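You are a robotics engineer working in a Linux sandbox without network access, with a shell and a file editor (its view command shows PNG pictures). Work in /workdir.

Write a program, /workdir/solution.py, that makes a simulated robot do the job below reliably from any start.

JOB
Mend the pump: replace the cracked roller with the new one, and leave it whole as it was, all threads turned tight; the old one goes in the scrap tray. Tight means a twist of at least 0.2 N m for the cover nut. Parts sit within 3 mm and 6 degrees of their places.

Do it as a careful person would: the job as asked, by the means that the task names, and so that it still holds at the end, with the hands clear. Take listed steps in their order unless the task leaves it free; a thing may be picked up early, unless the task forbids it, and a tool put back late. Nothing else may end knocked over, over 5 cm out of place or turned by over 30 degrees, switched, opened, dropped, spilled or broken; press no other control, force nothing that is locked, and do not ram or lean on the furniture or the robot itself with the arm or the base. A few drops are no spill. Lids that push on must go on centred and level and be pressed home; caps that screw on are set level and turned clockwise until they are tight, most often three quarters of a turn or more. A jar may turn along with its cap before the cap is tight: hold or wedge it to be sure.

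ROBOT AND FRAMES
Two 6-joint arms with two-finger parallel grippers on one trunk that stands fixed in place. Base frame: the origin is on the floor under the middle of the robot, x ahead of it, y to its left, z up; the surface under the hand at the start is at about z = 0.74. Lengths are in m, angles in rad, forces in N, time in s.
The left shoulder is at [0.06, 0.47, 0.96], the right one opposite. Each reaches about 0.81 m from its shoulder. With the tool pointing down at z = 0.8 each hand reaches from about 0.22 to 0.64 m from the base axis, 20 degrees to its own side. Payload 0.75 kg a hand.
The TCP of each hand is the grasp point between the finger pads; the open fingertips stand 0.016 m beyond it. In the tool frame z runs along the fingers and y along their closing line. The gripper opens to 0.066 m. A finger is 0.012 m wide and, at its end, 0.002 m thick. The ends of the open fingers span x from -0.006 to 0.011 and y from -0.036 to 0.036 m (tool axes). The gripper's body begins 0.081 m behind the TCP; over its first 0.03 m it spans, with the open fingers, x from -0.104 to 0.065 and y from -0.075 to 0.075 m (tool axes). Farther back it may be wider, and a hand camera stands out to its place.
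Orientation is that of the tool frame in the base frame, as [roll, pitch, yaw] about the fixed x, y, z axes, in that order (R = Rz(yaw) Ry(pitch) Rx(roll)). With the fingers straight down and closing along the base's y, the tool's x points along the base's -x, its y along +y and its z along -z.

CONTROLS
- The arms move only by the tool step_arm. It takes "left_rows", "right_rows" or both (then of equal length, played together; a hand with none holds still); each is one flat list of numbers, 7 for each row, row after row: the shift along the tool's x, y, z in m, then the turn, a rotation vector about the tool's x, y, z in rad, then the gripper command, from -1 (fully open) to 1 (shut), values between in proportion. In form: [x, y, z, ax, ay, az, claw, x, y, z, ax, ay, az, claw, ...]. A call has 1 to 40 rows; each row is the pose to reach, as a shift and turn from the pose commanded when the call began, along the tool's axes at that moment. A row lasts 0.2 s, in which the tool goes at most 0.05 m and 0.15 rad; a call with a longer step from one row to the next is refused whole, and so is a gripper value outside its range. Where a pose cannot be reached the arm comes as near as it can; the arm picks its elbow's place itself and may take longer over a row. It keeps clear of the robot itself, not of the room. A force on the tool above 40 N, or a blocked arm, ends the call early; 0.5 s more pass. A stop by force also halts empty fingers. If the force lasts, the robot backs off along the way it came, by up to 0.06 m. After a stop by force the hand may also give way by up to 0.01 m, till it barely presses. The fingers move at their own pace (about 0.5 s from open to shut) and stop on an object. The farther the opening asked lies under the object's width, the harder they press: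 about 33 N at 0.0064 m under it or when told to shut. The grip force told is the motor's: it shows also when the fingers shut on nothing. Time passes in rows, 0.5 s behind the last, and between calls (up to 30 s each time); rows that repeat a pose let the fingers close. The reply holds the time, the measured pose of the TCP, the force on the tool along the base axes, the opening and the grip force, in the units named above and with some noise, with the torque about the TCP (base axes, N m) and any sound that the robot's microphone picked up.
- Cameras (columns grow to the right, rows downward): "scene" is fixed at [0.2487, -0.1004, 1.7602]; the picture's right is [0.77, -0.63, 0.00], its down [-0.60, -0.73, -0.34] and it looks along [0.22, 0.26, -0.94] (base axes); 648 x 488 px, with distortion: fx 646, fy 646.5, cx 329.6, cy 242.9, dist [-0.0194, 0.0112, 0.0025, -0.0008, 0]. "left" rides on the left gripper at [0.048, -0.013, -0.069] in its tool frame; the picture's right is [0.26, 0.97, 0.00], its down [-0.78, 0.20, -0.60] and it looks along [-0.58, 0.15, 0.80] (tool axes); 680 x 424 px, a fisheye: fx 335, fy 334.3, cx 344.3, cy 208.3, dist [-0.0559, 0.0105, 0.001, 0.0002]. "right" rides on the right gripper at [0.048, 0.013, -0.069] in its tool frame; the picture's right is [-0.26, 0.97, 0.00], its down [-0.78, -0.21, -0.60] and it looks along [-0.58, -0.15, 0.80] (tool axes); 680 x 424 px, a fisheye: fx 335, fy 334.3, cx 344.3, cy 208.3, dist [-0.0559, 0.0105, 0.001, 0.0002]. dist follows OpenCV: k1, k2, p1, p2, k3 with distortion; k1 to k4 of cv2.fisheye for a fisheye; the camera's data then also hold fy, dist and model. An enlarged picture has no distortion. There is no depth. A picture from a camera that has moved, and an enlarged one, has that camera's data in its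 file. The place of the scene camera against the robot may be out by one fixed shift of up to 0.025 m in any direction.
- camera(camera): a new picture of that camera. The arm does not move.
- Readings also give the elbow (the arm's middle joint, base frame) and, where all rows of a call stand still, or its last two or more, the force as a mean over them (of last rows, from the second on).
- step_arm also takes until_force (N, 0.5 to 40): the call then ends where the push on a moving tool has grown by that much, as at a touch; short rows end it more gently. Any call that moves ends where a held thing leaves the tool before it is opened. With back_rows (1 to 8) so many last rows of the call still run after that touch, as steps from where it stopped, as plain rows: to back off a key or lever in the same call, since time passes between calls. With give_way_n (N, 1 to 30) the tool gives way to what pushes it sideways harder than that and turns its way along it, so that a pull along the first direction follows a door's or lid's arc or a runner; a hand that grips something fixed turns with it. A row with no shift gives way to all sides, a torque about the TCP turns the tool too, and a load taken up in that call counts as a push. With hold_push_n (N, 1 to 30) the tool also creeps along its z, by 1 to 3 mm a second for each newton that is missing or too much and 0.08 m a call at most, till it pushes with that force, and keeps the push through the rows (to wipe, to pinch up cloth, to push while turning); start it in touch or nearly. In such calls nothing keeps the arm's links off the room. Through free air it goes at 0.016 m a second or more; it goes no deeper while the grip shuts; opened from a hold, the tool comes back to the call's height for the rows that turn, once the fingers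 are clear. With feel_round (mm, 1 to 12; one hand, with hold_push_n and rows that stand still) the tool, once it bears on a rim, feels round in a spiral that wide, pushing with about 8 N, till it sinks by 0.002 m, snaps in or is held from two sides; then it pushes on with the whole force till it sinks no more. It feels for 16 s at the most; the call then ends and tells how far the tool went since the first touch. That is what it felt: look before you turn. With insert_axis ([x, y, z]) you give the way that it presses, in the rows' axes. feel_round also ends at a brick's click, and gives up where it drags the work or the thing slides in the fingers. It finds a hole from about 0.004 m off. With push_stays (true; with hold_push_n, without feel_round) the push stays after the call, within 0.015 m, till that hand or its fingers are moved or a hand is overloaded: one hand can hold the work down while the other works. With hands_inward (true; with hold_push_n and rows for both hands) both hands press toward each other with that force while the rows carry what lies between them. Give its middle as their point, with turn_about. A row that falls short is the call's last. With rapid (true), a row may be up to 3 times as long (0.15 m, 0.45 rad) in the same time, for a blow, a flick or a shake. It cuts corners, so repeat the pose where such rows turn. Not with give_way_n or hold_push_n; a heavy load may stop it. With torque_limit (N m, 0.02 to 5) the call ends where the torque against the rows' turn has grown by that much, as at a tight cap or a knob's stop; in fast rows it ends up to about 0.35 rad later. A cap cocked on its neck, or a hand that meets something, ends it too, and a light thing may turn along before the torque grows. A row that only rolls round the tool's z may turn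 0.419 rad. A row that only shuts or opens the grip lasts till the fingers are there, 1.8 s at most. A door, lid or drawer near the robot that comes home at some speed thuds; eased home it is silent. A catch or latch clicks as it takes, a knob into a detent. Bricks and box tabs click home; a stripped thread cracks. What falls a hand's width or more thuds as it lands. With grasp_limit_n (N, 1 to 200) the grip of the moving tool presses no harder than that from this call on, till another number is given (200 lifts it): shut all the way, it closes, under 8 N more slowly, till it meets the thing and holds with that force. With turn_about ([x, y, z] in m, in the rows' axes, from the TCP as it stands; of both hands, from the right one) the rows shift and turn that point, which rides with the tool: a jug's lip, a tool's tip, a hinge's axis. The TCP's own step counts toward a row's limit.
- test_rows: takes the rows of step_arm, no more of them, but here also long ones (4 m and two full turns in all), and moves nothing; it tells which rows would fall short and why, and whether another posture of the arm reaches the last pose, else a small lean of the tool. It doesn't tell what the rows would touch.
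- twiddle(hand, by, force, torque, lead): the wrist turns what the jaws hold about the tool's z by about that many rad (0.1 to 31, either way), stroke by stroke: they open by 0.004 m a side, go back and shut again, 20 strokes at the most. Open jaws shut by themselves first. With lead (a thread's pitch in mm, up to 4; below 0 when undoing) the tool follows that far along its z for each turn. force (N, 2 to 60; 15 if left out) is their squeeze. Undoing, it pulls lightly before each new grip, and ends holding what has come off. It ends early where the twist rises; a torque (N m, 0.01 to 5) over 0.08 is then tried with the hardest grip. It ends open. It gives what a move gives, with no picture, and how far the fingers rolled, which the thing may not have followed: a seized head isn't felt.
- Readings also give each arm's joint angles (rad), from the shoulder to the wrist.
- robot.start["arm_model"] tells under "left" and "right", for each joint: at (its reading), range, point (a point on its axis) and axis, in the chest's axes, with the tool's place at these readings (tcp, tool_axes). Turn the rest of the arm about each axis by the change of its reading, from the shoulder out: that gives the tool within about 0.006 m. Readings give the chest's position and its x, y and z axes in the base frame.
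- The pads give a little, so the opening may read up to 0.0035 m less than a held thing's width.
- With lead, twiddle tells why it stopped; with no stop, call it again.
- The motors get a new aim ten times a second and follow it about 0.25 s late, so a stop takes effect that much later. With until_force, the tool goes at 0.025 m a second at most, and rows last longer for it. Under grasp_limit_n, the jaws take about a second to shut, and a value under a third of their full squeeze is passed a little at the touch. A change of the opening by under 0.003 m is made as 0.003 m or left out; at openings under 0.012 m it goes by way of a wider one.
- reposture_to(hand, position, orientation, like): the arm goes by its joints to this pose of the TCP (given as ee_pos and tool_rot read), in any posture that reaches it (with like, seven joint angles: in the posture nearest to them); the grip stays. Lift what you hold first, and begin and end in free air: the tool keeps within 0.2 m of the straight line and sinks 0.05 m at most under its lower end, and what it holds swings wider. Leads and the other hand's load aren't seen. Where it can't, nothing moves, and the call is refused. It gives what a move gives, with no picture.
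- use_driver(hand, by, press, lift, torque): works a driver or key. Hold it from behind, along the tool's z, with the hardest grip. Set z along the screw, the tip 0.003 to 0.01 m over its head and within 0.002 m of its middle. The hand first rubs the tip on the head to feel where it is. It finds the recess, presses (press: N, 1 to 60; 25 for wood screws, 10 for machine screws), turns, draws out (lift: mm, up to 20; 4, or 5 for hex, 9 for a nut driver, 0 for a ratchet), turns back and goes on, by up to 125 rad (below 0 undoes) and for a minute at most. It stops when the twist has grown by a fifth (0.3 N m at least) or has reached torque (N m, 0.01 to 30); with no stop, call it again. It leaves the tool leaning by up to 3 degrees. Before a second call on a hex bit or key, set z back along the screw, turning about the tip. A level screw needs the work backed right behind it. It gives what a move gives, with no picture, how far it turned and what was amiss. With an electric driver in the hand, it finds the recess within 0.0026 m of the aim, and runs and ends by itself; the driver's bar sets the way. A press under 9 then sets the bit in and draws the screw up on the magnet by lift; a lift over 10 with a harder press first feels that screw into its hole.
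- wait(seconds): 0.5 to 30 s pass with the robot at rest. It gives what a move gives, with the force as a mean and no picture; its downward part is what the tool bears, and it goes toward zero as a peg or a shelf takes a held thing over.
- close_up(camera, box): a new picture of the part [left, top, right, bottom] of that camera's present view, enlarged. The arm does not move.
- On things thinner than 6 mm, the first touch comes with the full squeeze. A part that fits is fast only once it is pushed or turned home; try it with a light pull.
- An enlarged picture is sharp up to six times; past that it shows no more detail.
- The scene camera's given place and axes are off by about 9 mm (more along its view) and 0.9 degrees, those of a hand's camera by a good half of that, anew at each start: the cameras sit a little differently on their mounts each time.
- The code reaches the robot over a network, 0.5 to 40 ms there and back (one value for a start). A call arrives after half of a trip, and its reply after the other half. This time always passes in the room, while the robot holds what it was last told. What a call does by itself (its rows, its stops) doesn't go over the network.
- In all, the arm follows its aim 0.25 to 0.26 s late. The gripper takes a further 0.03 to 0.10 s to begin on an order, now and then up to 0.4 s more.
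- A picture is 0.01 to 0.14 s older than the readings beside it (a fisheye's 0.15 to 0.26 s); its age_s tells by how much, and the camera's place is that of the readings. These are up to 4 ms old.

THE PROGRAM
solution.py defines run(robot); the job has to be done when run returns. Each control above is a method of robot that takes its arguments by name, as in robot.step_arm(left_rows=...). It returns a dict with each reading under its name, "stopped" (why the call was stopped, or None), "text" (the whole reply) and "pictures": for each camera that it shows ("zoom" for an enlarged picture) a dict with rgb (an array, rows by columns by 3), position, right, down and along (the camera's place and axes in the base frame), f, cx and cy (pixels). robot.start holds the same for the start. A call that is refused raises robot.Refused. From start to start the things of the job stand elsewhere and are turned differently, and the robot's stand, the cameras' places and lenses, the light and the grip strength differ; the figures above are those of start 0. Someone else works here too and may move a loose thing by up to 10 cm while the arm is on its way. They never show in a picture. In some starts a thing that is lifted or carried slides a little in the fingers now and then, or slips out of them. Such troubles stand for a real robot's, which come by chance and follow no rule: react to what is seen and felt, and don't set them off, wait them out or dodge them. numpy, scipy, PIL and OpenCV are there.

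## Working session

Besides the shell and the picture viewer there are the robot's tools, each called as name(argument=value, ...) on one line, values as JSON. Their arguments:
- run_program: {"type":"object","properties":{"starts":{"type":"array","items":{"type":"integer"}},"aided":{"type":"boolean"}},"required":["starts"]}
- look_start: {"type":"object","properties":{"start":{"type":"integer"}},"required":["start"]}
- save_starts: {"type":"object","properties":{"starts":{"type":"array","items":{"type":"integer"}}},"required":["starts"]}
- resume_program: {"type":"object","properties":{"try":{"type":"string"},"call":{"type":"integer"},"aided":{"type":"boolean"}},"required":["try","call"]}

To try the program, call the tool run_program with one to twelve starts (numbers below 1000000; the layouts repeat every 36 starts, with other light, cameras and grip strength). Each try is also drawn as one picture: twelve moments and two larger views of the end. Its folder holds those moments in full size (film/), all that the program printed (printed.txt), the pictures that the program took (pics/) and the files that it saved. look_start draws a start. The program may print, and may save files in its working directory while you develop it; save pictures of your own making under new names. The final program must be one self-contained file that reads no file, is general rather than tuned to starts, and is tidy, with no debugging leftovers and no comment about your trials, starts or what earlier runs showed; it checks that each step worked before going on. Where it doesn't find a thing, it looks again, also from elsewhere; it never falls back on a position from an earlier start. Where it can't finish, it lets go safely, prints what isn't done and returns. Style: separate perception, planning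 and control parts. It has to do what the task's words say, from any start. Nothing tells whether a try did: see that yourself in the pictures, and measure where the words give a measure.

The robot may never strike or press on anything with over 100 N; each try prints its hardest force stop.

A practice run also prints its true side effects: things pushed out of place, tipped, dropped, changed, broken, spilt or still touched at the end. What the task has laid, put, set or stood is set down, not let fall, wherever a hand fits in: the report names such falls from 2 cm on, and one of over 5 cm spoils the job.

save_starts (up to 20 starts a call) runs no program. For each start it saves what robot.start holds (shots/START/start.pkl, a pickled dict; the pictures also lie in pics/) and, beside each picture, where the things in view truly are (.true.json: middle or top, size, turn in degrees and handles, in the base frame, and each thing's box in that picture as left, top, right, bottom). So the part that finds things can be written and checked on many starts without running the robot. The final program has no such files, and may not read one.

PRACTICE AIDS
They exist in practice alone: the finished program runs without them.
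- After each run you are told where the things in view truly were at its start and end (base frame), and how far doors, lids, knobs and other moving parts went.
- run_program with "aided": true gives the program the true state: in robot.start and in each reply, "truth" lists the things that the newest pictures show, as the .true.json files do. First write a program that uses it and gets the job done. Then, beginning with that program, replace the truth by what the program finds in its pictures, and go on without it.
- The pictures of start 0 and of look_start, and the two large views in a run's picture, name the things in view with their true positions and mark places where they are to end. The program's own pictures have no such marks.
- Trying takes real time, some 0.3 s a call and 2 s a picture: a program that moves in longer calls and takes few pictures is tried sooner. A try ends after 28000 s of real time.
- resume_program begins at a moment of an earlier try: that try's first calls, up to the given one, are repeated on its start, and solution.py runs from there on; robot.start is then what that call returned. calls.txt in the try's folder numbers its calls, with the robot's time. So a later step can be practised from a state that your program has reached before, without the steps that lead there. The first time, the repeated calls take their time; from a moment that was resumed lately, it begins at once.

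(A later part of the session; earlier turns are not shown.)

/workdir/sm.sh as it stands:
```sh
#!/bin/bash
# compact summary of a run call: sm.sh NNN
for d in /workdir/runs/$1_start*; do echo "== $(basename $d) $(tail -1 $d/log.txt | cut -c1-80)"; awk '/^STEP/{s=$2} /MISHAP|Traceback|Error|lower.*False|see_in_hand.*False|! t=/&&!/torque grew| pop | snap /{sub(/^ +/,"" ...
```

```bash
cd /workdir; ./sm.sh 046
```

```text
== 046_start150 END t=1258
  [9] L259 = lower roller plate . 0.1120 0.0060 -> False TRUE [  0.   0. 116.] y-1 t2 | est [  0.3   0.5 115.3] y1 t0.3
  [10] L293 ! t=656.3 None thud False w 31.9 F [ 0.3 -0.6 -2. ]
  [10] L294 MISHAP Mishap('injected drop') t=656
  [12] L399 = lower left cover nut . 0.1060 0.0060 -> False TRUE [-81.   0. 111.] y-67 t1 | est [-81.9   1.2 111.5] y107 t0.3
  [13] L443 MISHAP Mishap('injected drop') t=931
  wring 0.3221 0.3283
== 046_start162 END t=1422
  [3] L119 ! t=371.5 stopped in row 12 (left hand): the held thing left the tool None False w 0.0 F [1.3 0.1 1.6]
  [3] L120 MISHAP Mishap('stopped in row 12 (left hand): the held thing left the tool') t=372
  [5] L173 ! t=461.7 None thud False w 31.9 F [ 1.5 -0.1  0.8]
  [5] L174 MISHAP Mishap('injected drop') t=462
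  [10] L362 ! t=783.2 None thud False w 31.9 F [-3.8  1.7  0.3]
  [10] L363 MISHAP Mishap('injected drop') t=783
  [10] L392 ! t=837.0 stopped in row 1 (left hand): the force on the tool passed its limit at 49 N (the readings are from after the stop) None False w 30.6 F [-1.
  [10] L393 MISHAP Mishap('stopped in row 1 (left hand): the force on the tool passed its limit at 49 N (the readings are from after the stop)') t=837
  [10] L411 ! t=879.1 stopped in row 1 (left hand): the force on the tool passed its limit at 50 N (the readings are from after the stop) None False w 32.8 F [-2.
  [10] L412 MISHAP Mishap('stopped in row 1 (left hand): the force on the tool passed its limit at 50 N (the readings are from after the stop)') t=879
  wring 0.3357 0.3288
== 046_start166 END t=1222
  [5] L147 ! t=414.9 None thud False w 31.8 F [ 0.1 -1.1  1.5]
  [5] L148 MISHAP Mishap('injected drop') t=415
  [12] L383 ! t=783.4 None thud False w 33.3 F [ 0.4  0.3 -2.2]
  [12] L384 MISHAP Mishap('injected drop') t=783
  wring 0.3364 0.3216
== 046_start167 END t=1232
  [5] L146 ! t=438.7 None thud, thud False w 32.0 F [ 2.4 -1.8 -0.4]
  [5] L147 MISHAP Mishap('injected drop') t=439
  [10] L288 ! t=643.3 None thud False w 32.6 F [-1.7  3.6 -0.7]
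  [10] L289 MISHAP Mishap('injected drop') t=643
  wring 0.3207 0.3453
== 046_start168 END t=1380
  [2] L56 MISHAP Mishap('the pump does not show') t=181
  [7] L218 ! t=608.4 None thud False w 29.8 F [-5.7  6.2  0. ]
  [7] L219 MISHAP Mishap('injected drop') t=608
  [12] L380 ! t=861.1 None thud False w 33.5 F [ 4.4 -3.1 -0.3]
  [12] L381 MISHAP Mishap('injected drop') t=861
  wring 0.3267 0.3265
== 046_start169 END t=991
  [7] L203 MISHAP Mishap('injected drop') t=583
  wring
== 046_start170 END t=1672
  [4] L142 ! t=499.4 stopped in row 5 (left hand): the held thing left the tool thud False w 0.0 F [ 1.6 -0.5  2.3]
  [4] L143 MISHAP Mishap('stopped in row 5 (left hand): the held thing left the tool') t=499
  [10] L336 ! t=795.9 None thud False w 32.0 F [ 5.5 -2.4  0. ]
  [10] L337 MISHAP Mishap('injected drop') t=796
  [12] L430 ! t=938.4 None thud, thud False w 32.9 F [ 3.4 -4.8 -0.7]
  [12] L431 MISHAP Mishap('injected drop') t=938
  wring 0.3236 0.3332
== 046_start172 END t=1902
  [7] L232 MISHAP Mishap('the scrap tray is out of reach') t=664
  [8] L264 MISHAP Mishap('injected drop') t=719
  [9] L344 ! t=820.1 stopped in row 5 (left hand): the held thing left the tool None False w 0.0 F [ 0.1 -0.3 -0.2]
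  [9] L345 MISHAP Mishap('stopped in row 5 (left hand): the held thing left the tool') t=820
  [10] L413 = lower shaft cap . 0.1330 0.0120 -> False TRUE [  1.   2. 142.] y-15 t0 | est [  1.    1.6 141.9] y0 t0.4
  [12] L483 MISHAP Mishap('injected drop') t=1014
  [16] L665 MISHAP Mishap('the scrap tray is out of reach') t=1607
  [16] L698 MISHAP Mishap('the scrap tray is out of reach') t=1675
  [16] L750 MISHAP Mishap('the scrap tray is out of reach') t=1797
  wring 0.3282 0.3367
== 046_start174 END t=1442
  [3] L108 MISHAP Mishap('injected drop') t=383
  [9] L282 = lower roller plate . 0.1120 0.0060 -> False TRUE [  0.   0. 118.] y-4 t0 | est [ -0.    0.8 117.3] y0 t0.4
  [9] L298 = lower roller plate . 0.1120 0.0060 -> False TRUE [  0.   0. 116.] y-2 t1 | est [  0.9   0.3 116.9] y0 t0.4
  [13] L515 ! t=1126.5 None thud False w 33.0 F [ 0.7 -0.6 -2.1]
  [13] L516 MISHAP Mishap('injected drop') t=1126
  [13] L561 = lower right cover nut . 0.1060 0.0060 -> False TRUE [ 84.   1. 112.] y-168 t1 | est [ 83.7   1.3 112.6] y7 t0.8
  wring 0.3229 0.3327
== 046_start176 END t=1325
  [8] L226 ! t=598.8 None thud False w 30.6 F [ 3.5 -3.8  0.1]
  [8] L227 MISHAP Mishap('injected drop') t=599
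  [9] L316 = see_in_hand roller plate -> False TRUE [-167.  -50.   25.] y112 t0 | est [-168.2  -49.4   23.9] y112 t0.1
  [10] L347 ! t=748.6 None thud False w 31.8 F [ 4.3 -3.1 -0.4]
  [10] L348 MISHAP Mishap('injected drop') t=749
  wring 0.3285 0.3257
== 046_start177 END t=1283
  [7] L200 MISHAP Mishap('the scrap tray is no longer where it was') t=498
  [8] L250 ! t=560.4 None thud False w 30.5 F [-3.6  1.2 -1.1]
  [8] L251 MISHAP Mishap('injected drop') t=560
  [13] L458 MISHAP Mishap('injected drop') t=932
  wring 0.3271 0.3228
== 046_start197 END t=1253
  [3] L112 ! t=374.6 None thud False w 33.4 F [ 3.  -1.5  0. ]
  [3] L113 MISHAP Mishap('injected drop') t=375
  [7] L209 ! t=530.1 None thud False w 30.2 F [-2.9  4.6 -0.7]
  [7] L210 MISHAP Mishap('injected drop') t=530
  wring
```

```bash
cd /workdir; wc -l src/*.py dev/wrap.py dev/inj2.py; cat src/i_job.py
```

```text
   107 src/a_geometry.py
    57 src/a_kin.py
   361 src/b_shapes.py
   198 src/c_fit.py
    94 src/c_search.py
    81 src/d_calib.py
   291 src/e_scene.py
   281 src/f_plan.py
   150 src/g_arm.py
   375 src/h_hand.py
   181 src/i_job.py
   153 dev/wrap.py
    26 dev/inj2.py
  2355 total


# ============================================================================ the job

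ATTEMPTS = 6


class Job:
    """The steps of the repair. Each goes by the state of the scene, so it can be tried again."""

    def __init__(self, robot):
        start = robot.start
        chest = Pose(start["chest position"], np.array(start["chest axes"]).T)
        calibration = Calibration({side: Chain(start["arm_model"][side], chest) for side in ("left", "right")})
        self.scene = Scene(robot, calibration)
        self.left, self.right = (Hand(Arm(robot, side, calibration), self.scene) for side in ("left", "right"))
        self.hand = self.left

    def steps(self):
        scene = self.scene
        near, far = scene.nuts
        return [("find the pump, the new roller and the scrap tray", self.survey),
                ("bring the pump within reach", partial(self.move_pump, self.left.plan.tow)),
                *((f"take off the {part.name}", partial(self.remove, part))
                  for part in (far, near, scene.cover, scene.cap, scene.plate)),
                ("take out the cracked roller", self.take_out_roller),
                *((f"fit the {part.name}", partial(self.install, part))
                  for part in (scene.spare, scene.plate, scene.cap, scene.cover)),
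                (f"put on the {near.name}", partial(self.put_on, near)),
                (f"screw on the {far.name}", partial(self.screw_on, far)),
                ("leave the pump near its place", partial(self.move_pump, self.left.plan.tow_back)),
                (f"tighten the {near.name}", partial(self.screw_on, near)),
                ("put the cracked roller in the scrap tray", self.scrap)]

    def use(self, hand):
        """Work with this hand from now on; the other one gets out of the way."""
        if hand is not self.hand:
            self.hand.rest()
            self.hand = hand
        return hand

    def survey(self):
        self.right.rest()
        self.left.search(self.scene.spare, self.scene.tray, views=3)

    def move_pump(self, plan):
        for _ in range(3):
            tow = plan()
            if tow:
                self.left.tow_pump(*tow)

    def remove(self, part):
        if part.bearer == PUMP:
            if part.kind is NUT:
                self.left.unscrew(part)
            self.left.take_from_pump(part)
            self.left.park(part)

    def find_cracked_roller(self):
        hand, scene = self.left, self.scene
        for heading in (270, 180, 225):
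            hand.close_in(lambda: scene.pump @ Pose(spot(0, 0, 185).p, upright(heading * DEG)), hand.look_at_pump)
            if scene.see_rollers():
                return
        raise Mishap("no roller looks cracked")

    def take_out_roller(self):
        """The cracked roller goes straight on to the tray; after a mishap it waits till the board is clear."""
        roller = self.scene.cracked
        if not roller.seat:
            self.find_cracked_roller()
        if roller.bearer == PUMP:
            self.left.take_from_pump(roller)
            self.scrap()

    def scrap(self):
        """Take the cracked roller to the tray; where the left hand cannot reach that, by way of the right."""
        roller = self.scene.cracked
        if roller.bearer == BENCH and self.left.plan.grasp(roller, roller.pose):
            self.left.take_from_bench(roller)
        if roller.bearer is self.left.arm and not self.left.plan.scrap_pose(roller):
            self.left.park(roller, self.right.plan)
        if roller.bearer == BENCH:
            self.use(self.right).search(roller, views=2)
            self.right.take_from_bench(roller)
        if roller.bearer is self.hand.arm:
            self.deliver(roller)
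        self.use(self.left)

    def deliver(self, roller):
        hand, tray = self.hand, self.scene.tray

        def goal():
            tool = hand.plan.scrap_pose(roller)
            if not tool:
                raise Mishap("the scrap tray is out of reach")
            return tool

        hand.travel(hand.plan.within_reach(goal().raised(90 * MM)))
        hand.look_at(tray)
        hand.set_down(roller, goal())
        roller.bearer = None
        hand.look_at(tray)
        if not self.scene.see_scrap():
            raise Mishap("the cracked roller does not show in the tray")

    def fetch(self, part):
        """Get a part into the hand, the right way up and with the hand upright over it."""
        if part.bearer == PUMP:
            return self.left.take_from_pump(part)
        for _ in range(6):
            if not self.left.take_from_bench(part):
                self.left.park(part)
            elif part.fallen:
                self.left.tip_over(part)
            else:
                return None
        raise Mishap(f"there is no good hold on the {part.name}")

    def install(self, part):
        self.fetch(part)
        self.left.put_in_pump(part, push=(12 if part.kind is CAP else 6) * MM)
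        self.left.check_home(part)

    def put_on(self, nut):
        if nut.bearer == PUMP:
            self.left.over_seat(nut)
        else:
            self.fetch(nut)
            self.left.put_in_pump(nut, above_seat=THREAD)
        self.left.run_down(nut)

    def screw_on(self, nut):
        self.put_on(nut)
        self.left.tighten(nut)
        self.left.check_home(nut)

    def recover(self):
        """Get clear after a mishap and find what has been lost."""
        self.hand.get_clear()
        self.use(self.left)
        for part in self.scene.parts[::-1]:
            if part.lost:
                self.left.find(part)

    def give_up(self):
        """Free the hand: what it holds goes on the board or, with no room there, into the pump."""
        try:
            self.hand.get_clear()
        except Mishap:
            held = self.scene.held_by(self.hand.arm)
            if held:
                self.hand.put_in_pump(held)

    def attempt(self, step):
        """Try a step some times; gives the reason why it failed, or None."""
        reason = None
        for _ in range(ATTEMPTS):
            try:
                if reason:
                    self.recover()
                return step()
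            except (Mishap, self.scene.robot.Refused) as mishap:
                reason = str(mishap)
        return reason

    def run(self):
        steps = self.steps()
        for number, (name, step) in enumerate(steps):
            reason = self.attempt(step)
            if reason:
                print(f"Could not {name}: {reason}. Not done: {'; '.join(name for name, _ in steps[number:])}.")
                self.attempt(self.give_up)
                break
        else:
            print("The pump is mended and closed, and the cracked roller is in the scrap tray.")
        self.attempt(self.hand.rest)


def run(robot):
    Job(robot).run()
```

```bash
cd /workdir; cat src/h_hand.py
```

```text
# ============================================================================ control: the skills of a hand

THREAD = 6 * MM
STROKES_PER_THREAD = 36
TIGHT, TIGHT_ENOUGH = 0.32, 0.235
BORNE = 15.0
NUDGES = np.vstack([np.zeros((2, 2)), circle(1.5 * MM, 4)[[0, 2, 1, 3]]])


class Hand:
    """What one hand can do. Each skill raises Mishap where it does not come off."""

    def __init__(self, arm, scene):
        self.arm, self.scene, self.plan = arm, scene, Planner(arm, scene)

    # ---- going and looking

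    def travel(self, target):
        *way, last = self.plan.route(target) if self.scene.pump else [target]
        for pose in way:
            self.arm.move(pose, rest=0)
        self.arm.move(last, 0.02, rest=3)

    def rise(self, height):
        self.arm.move(self.plan.within_reach(self.arm.pose.raised(height)), 0.01)

    def rest(self):
        self.travel(REST[self.arm.side])

    def calibrate(self):
        """Find how the camera sits on the hand, against a background on which the fingertips show."""
        if self.arm.side in self.scene.calibration.mounts:
            return
        self.arm.set_grip(FULL_OPENING)
        fits, pictures = [], []
        for pose in self.plan.viewpoints()[:6]:
            self.travel(pose)
            fits.append(self.scene.see_mount(self.arm, pictures))
            if len(fits) > 1 and fits[-1][0] > 0.94:
                break
        self.scene.calibration.mounts[self.arm.side] = max(fits[1:], key=lambda fit: fit[0])[1]

    def search(self, *things, views=1):
        """Look from one viewpoint after another till these things have been seen, and the pump so many times."""
        self.calibrate()
        missing = list(things)
        for pose in self.plan.viewpoints():
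            self.travel(pose)
            views -= self.scene.look(self.arm)
            missing = [thing for thing in missing if not (self.scene.pump and self.scene.see_loose(thing))]
            if not missing and views <= 0:
                return
        raise Mishap(f"the {missing[0].name if missing else 'pump'} is not to be found")

    def find(self, part):
        """Look for a lost part and make sure of it from close by; failing that, look on its pin or stud."""
        def shows_from(pose):
            self.travel(self.plan.within_reach(pose))
            self.scene.look(self.arm)
            part.bearer, part.unsure = None, True
            return self.scene.see_loose(part)

        self.arm.set_grip(FULL_OPENING)
        for pose in self.plan.viewpoints():
            if shows_from(pose) and (part.bearer != BENCH or shows_from(self.plan.overlook(part))):
                return
        if not part.seat:
            raise Mishap(f"the {part.name} is not to be found")
        self.over_seat(part.fitted())
        part.pose = part.seat.raised(self.offset_from_seat(part)[2])

    def look_at_pump(self, aside=None):
        if not self.scene.look(self.arm, aside):
            raise Mishap("the pump does not show")
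        held = self.scene.held_by(self.arm)
        if held:
            self.check_grip(held)
            self.scene.see_in_hand(held)

    def look_at(self, thing):
        self.scene.look(self.arm)
        if not self.scene.see_on_bench(thing):
            thing.bearer = None
            raise Mishap(f"the {thing.name} is no longer where it was")

    def close_in(self, goal, look):
        """Go to a pose that depends on what is seen, till a look from there agrees with it."""
        for _ in range(4):
            target = goal()
            self.travel(self.plan.within_reach(target))
            look()
            if norm((goal().p - target.p)[:2]) < 7 * MM:
                return
        raise Mishap("the goal keeps moving")

    def over_seat(self, part):
        self.arm.set_grip(wide_enough(part))
        self.close_in(lambda: self.plan.seat_grip(part).raised(HOVER), lambda: self.look_at_pump(part))

    # ---- taking and putting

    def check_grip(self, part):
        if abs(self.arm.opening - part.kind.width * MM) > 3 * MM:
            raise Mishap(f"the {part.name} is not in the fingers as it should be")

    def grip(self, part, goal, look):
        """Come down round a part, make sure that it is still there, and shut the fingers on it."""
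        target = goal()
        self.arm.settle(target.raised(20 * MM), within=1.2 * MM, height=3 * MM)
        self.arm.settle(target)
        look()
        if norm(goal().p - target.p) > 4 * MM:
            raise Mishap(f"the {part.name} has moved")
        self.arm.settle(goal())
        self.arm.set_grip(SHUT, 3)
        if self.arm.opening < part.kind.width * MM / 2:
            part.bearer = None
        self.check_grip(part)

    def hold(self, part):
        self.scene.put(part, self.arm, self.scene.pose_of(part))
        part.unsure, part.ground = False, 0.0
        part.square_up()

    def foot_level(self, part):
        return self.scene.pump.inverse()(self.scene.pose_of(part).p)[2]

    def take_from_pump(self, part):
        self.over_seat(part)
        self.grip(part, lambda: self.plan.seat_grip(part), lambda: self.look_at_pump(part))
        self.hold(part)
        self.draw_off(part)

    def draw_off(self, part):
        """Lift a part straight off its pin or stud."""
        start = self.arm.pose
        for _ in range(12):
            if self.foot_level(part) > part.entry + 4 * MM:
                return self.check_grip(part)
            risen = self.arm.pose.p[2] - start.p[2]
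            self.arm.move(start.raised(risen + (5 if risen < 4 * MM else 10) * MM), 0.003, rest=1)
        raise Mishap(f"the {part.name} does not come off")

    def take_from_bench(self, part, choose=None):
        """Pick a part up, by the best grasp or by one chosen for its pose; tells whether the hand stood upright."""
        def goal():
            nonlocal chosen, seen, kind
            if part.kind is not kind or norm(part.pose.p - seen.p) > 6 * MM:
                chosen, seen, kind = choose(part.pose), part.pose, part.kind
            if not chosen:
                raise Mishap(f"there is no way to get at the {part.name}")
            turn = wrap(part.pose.yaw - seen.yaw, kind.symmetry) if kind.symmetry else 0
            return chosen.turned(UP * turn, seen.p).shifted(part.pose.p - seen.p)

        chosen = seen = kind = None
        choose = choose or partial(self.plan.grasp, part)
        if not choose(part.pose):
            self.arm.set_grip(FULL_OPENING)
            self.close_in(lambda: self.plan.overlook(part), lambda: self.look_at(part))
        self.arm.set_grip(wide_enough(part))
        self.close_in(lambda: goal().raised(HOVER), lambda: self.look_at(part))
        self.grip(part, goal, lambda: self.look_at(part))
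        self.hold(part)
        self.rise(25 * MM)
        self.check_grip(part)
        return angle_between(chosen.axis, -UP) < 3 * DEG

    def tip_over(self, part):
        """Turn the held, fallen part a quarter turn nearer to standing.

        It is laid down, taken again with the hand leaning steeply, and set down leaning the other way.
        """
        kind, (laying, heading) = part.kind, self.plan.turning_place(part)
        self.set_down(part, laying)
        self.take_from_bench(part, partial(end_grip, kind, heading=heading))
        middle, tool = self.scene.pose_of(part)(UP * kind.prisms[0].middle * MM), self.arm.pose
        part.kind, part.unsure = part.attitudes[part.attitudes.index(kind) - 1], True
        tipped = Pose(middle, rot(2 * STEEP * tool.R[:, 1]) @ rot_z(tool.yaw - part.kind.heading))
        self.scene.put(part, self.arm, tipped @ spot(0, 0, -part.kind.prisms[0].middle - 2.5))
        self.park(part)

    def set_down(self, part, tool):
        """Lower the held part till the ground takes it, at about this pose of the tool, and let go."""
        self.travel(self.plan.within_reach(tool.raised(22 * MM)))
        self.check_grip(part)
        self.arm.settle(tool.raised(7 * MM), within=2 * MM, height=2 * MM)
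        for depth in np.arange(0, 17, 2) * MM:
            before = self.arm.pose.p[2]
            self.arm.move(tool.raised(-depth), 0.003, rest=1, free=False)
            halted = before - self.arm.pose.p[2] < 0.8 * MM and self.arm.pose.p[2] - tool.p[2] + depth > 2.5 * MM
            if halted or self.arm.force[2] > BORNE:
                break
        self.check_grip(part)
        pose = self.scene.pose_of(part)
        self.arm.let_go(wide_enough(part))
        self.scene.put(part, BENCH, Pose(pose.p, swing(pose.axis, UP) @ pose.R))
        self.rise(HOVER)

    def park(self, part, taker=None):
        self.set_down(part, self.plan.parking(part, taker) @ part.pose.inverse())
        self.look_at(part)

    def put_in_pump(self, part, above_seat=0.0, push=6 * MM):
        """Lead the held part over its pin or stud and down to rest; push is how far the aim may lead it."""
        def tool(level, nudge=(0, 0)):
            seated = self.plan.seated(part).shifted((*nudge, level - part.seat.p[2]))
            return self.plan.within_reach(seated @ part.pose.inverse(), part.pose.p)

        rest = part.seat.p[2] + above_seat
        self.scene.look(self.arm)
        self.scene.see_in_hand(part)
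        self.close_in(lambda: tool(self.scene.pump_height + 22 * MM), self.look_at_pump)
        for nudge in NUDGES:
            self.close_in(lambda: tool(part.entry + 12 * MM), self.look_at_pump)
            if self.lower(part, partial(tool, nudge=nudge), rest, push):
                break
            self.draw_off(part)
        else:
            raise Mishap(f"the {part.name} does not go on")
        self.check_grip(part)
        self.arm.let_go(wide_enough(part))
        part.bearer, part.pose = PUMP, part.seat.raised(above_seat)

    def lower(self, part, tool, rest, push):
        """Go down in stages; tells whether the part got to rest rather than stood on something."""
        arm = self.arm
        ready = arm.swung(arm.joints_for(tool(part.entry - 1 * MM)), 5.5 * MM)
        arm.settle(self.scene.calibration.tool(arm.side, ready), within=0.5 * MM, patience=8)
        level = part.entry - 4 * MM
        arm.sink(self.foot_level(part) - level)
        if self.foot_level(part) > part.entry - 2 * MM:
            level -= 2.5 * MM
            arm.sink(self.foot_level(part) - level)
        while True:
            foot = self.foot_level(part)
            if foot - level > (push if foot < part.entry - 1.5 * MM else 5 * MM) or level < rest - push + 4 * MM:
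                return abs(foot - rest) < 2.5 * MM
            level = min(max(level - 6 * MM, rest - 2.5 * MM), level - 2.5 * MM)
            arm.move(tool(level), 0.003, rest=1, free=False)

    def offset_from_seat(self, part):
        """How far a part is from its seat, seen from where the hand is or else from a little higher."""
        for _ in range(3):
            self.look_at_pump(part)
            offset = self.scene.see_on_pump(part)
            if offset is not None:
                return offset
            self.rise(15 * MM)
        part.bearer = None
        raise Mishap(f"the {part.name} does not show in its place")

    def check_home(self, part):
        self.rise(20 * MM)
        offset = self.offset_from_seat(part)
        if norm(offset[:2]) > 2.5 * MM or abs(offset[2]) > 1.8 * MM:
            part.pose = part.seat.shifted(offset)
            raise Mishap(f"the {part.name} is not home")

    def get_clear(self):
        """After a mishap: leave a held part on its pin or stud or else on the board, and look at the pump afresh."""
        arm, held = self.arm, self.scene.held_by(self.arm)
        if held:
            arm.set_grip(SHUT, 2)
            foot = self.scene.pump.inverse()(self.scene.pose_of(held).p)
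            if arm.opening < held.kind.width * MM / 2:
                held.bearer = None
            elif norm((foot - held.seat.p)[:2]) < 8 * MM and foot[2] < held.entry - 2 * MM:
                held.fitted()
        if not self.scene.held_by(arm):
            arm.let_go(max(arm.opening, 36 * MM))
        self.search()
        if self.scene.held_by(arm):
            self.park(held)

    # ---- turning the nuts

    def nut_height(self, nut):
        nut.pose = nut.seat.raised(float(np.clip(self.offset_from_seat(nut)[2], 0, THREAD)))
        return nut.pose.p[2] - nut.seat.p[2]

    def begin_stroke(self, nut, way):
        """Open fingers round the nut, turned back by half a stroke; way is 1 to undo and -1 to do up."""
        target = self.plan.seat_grip(nut) @ Pose().spun(way * STROKE / 2)
        if norm((target.p - self.arm.pose.p)[:2]) > 3 * MM:
            self.arm.settle(target.raised(16 * MM), within=1.2 * MM, height=3 * MM)
        self.arm.settle(target, height=2 * MM, patience=3)
        return self.arm.slack()

    def spin(self, nut, way, strokes=4):
        """Turn a nut by some quick strokes of the wrist, with a light grip; the hand bears down so as not to ride up."""
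        start = self.begin_stroke(nut, way) + 0.4 * self.arm.FRICTION * SHOULDER
        aims = [start + way * STROKE * third / 3 * ROLL for third in (0, 1, 2, 3, 3, 3, 2, 1, 0, 0)]
        grips = [(NUT.width - (4 if way > 0 else 2.5)) * MM] * 5 + [(NUT.width + 7) * MM] * 5
        if not self.arm.send(aims * strokes, grips * strokes, may_stop=True):
            self.arm.let_go(grips[-1])

    def unscrew(self, nut):
        """Turn a nut till it has risen by its thread and rises no more."""
        self.over_seat(nut)
        self.arm.settle(self.plan.seat_grip(nut))
        height = self.nut_height(nut)
        for _ in range(14):
            before = height
            self.spin(nut, 1)
            self.spin(nut, 1)
            height = self.nut_height(nut)
            if height > THREAD - 1 * MM and height - before < 0.6 * MM:
                return
        raise Mishap(f"the {nut.name} does not come loose")

    def run_down(self, nut):
        """Spin a nut down to within about a turn of its seat."""
        for _ in range(12):
            left = int((self.nut_height(nut) - 1 * MM) / THREAD * STROKES_PER_THREAD)
            if left < 3:
                return
            for strokes in (min(left, 4), min(left - 4, 4)):
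                if strokes > 0:
                    self.spin(nut, -1, strokes)
        raise Mishap(f"the {nut.name} does not take its thread")

    def tighten(self, nut):
        """Turn a nut stroke by stroke till it meets the cover, then slowly till it is tight.

        Where the fingers slip before the full twist, somewhat less will do if two grips have reached it.
        """
        bearing, twists = False, np.zeros(24)
        for stroke in range(len(twists)):
            start = self.begin_stroke(nut, -1)
            idle = np.mean([self.twist_after(0) for _ in range(6)]) if bearing else 0.0
            self.arm.send([start] * 3, [SHUT] * 3)
            self.check_grip(nut)
            if bearing:
                twists[stroke] = self.wring(idle)
                bearing = twists[stroke] > 0.12
            else:
                aims = [start - STROKE * sixth / 6 * ROLL for sixth in range(1, 7)]
                bearing = not self.arm.send(aims, may_stop=True, torque_limit=0.15)
            self.arm.let_go((NUT.width + 7) * MM)
            if twists.max() > TIGHT or np.sum(twists > TIGHT_ENOUGH) > 1:
                nut.fitted()
                return
        raise Mishap(f"the {nut.name} does not get tight")

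    def twist_after(self, turn):
        """Roll the wrist clockwise and tell the twist against it (N m)."""
        self.arm.send([self.arm.aim - turn * ROLL] * 3)
        return -self.arm.torque @ self.arm.read_pose.axis

    def wring(self, idle):
        """Twist the gripped nut in small steps till it is tight or the twist grows no more; tells the most twist."""
        twists, means = [], []
        for _ in range(int(STROKE / (1.5 * DEG))):
            twists.append(self.twist_after(1.5 * DEG) - idle)
            means.append(sum(twists[-3:]) / 3)
            if means[-1] > TIGHT or max(means) > TIGHT_ENOUGH and np.argmax(means) < len(means) - 8:
                break
        return float(max(means))

    def tow_pump(self, nut, shift):
        """Draw or push the pump over the board by one of its nuts."""
        self.over_seat(nut)
        self.grip(nut, lambda: self.plan.seat_grip(nut), lambda: self.look_at_pump(nut))
        scene, start, place = self.scene, self.arm.pose, self.scene.pump.p
        self.arm.drag(shift)
        self.arm.let_go(wide_enough(nut))
        scene.pump = towed(scene.pump, nut, (self.arm.pose.p - start.p) * (1, 1, 0))
        scene.calibration.doubt_pump(4 * MM, 3 * DEG, scene.pump)
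        try:
            self.rise(HOVER)
            self.look_at_pump()
        finally:
            scene.pump_shift = scene.pump_shift + (scene.pump.p - place) * (1, 1, 0)
```

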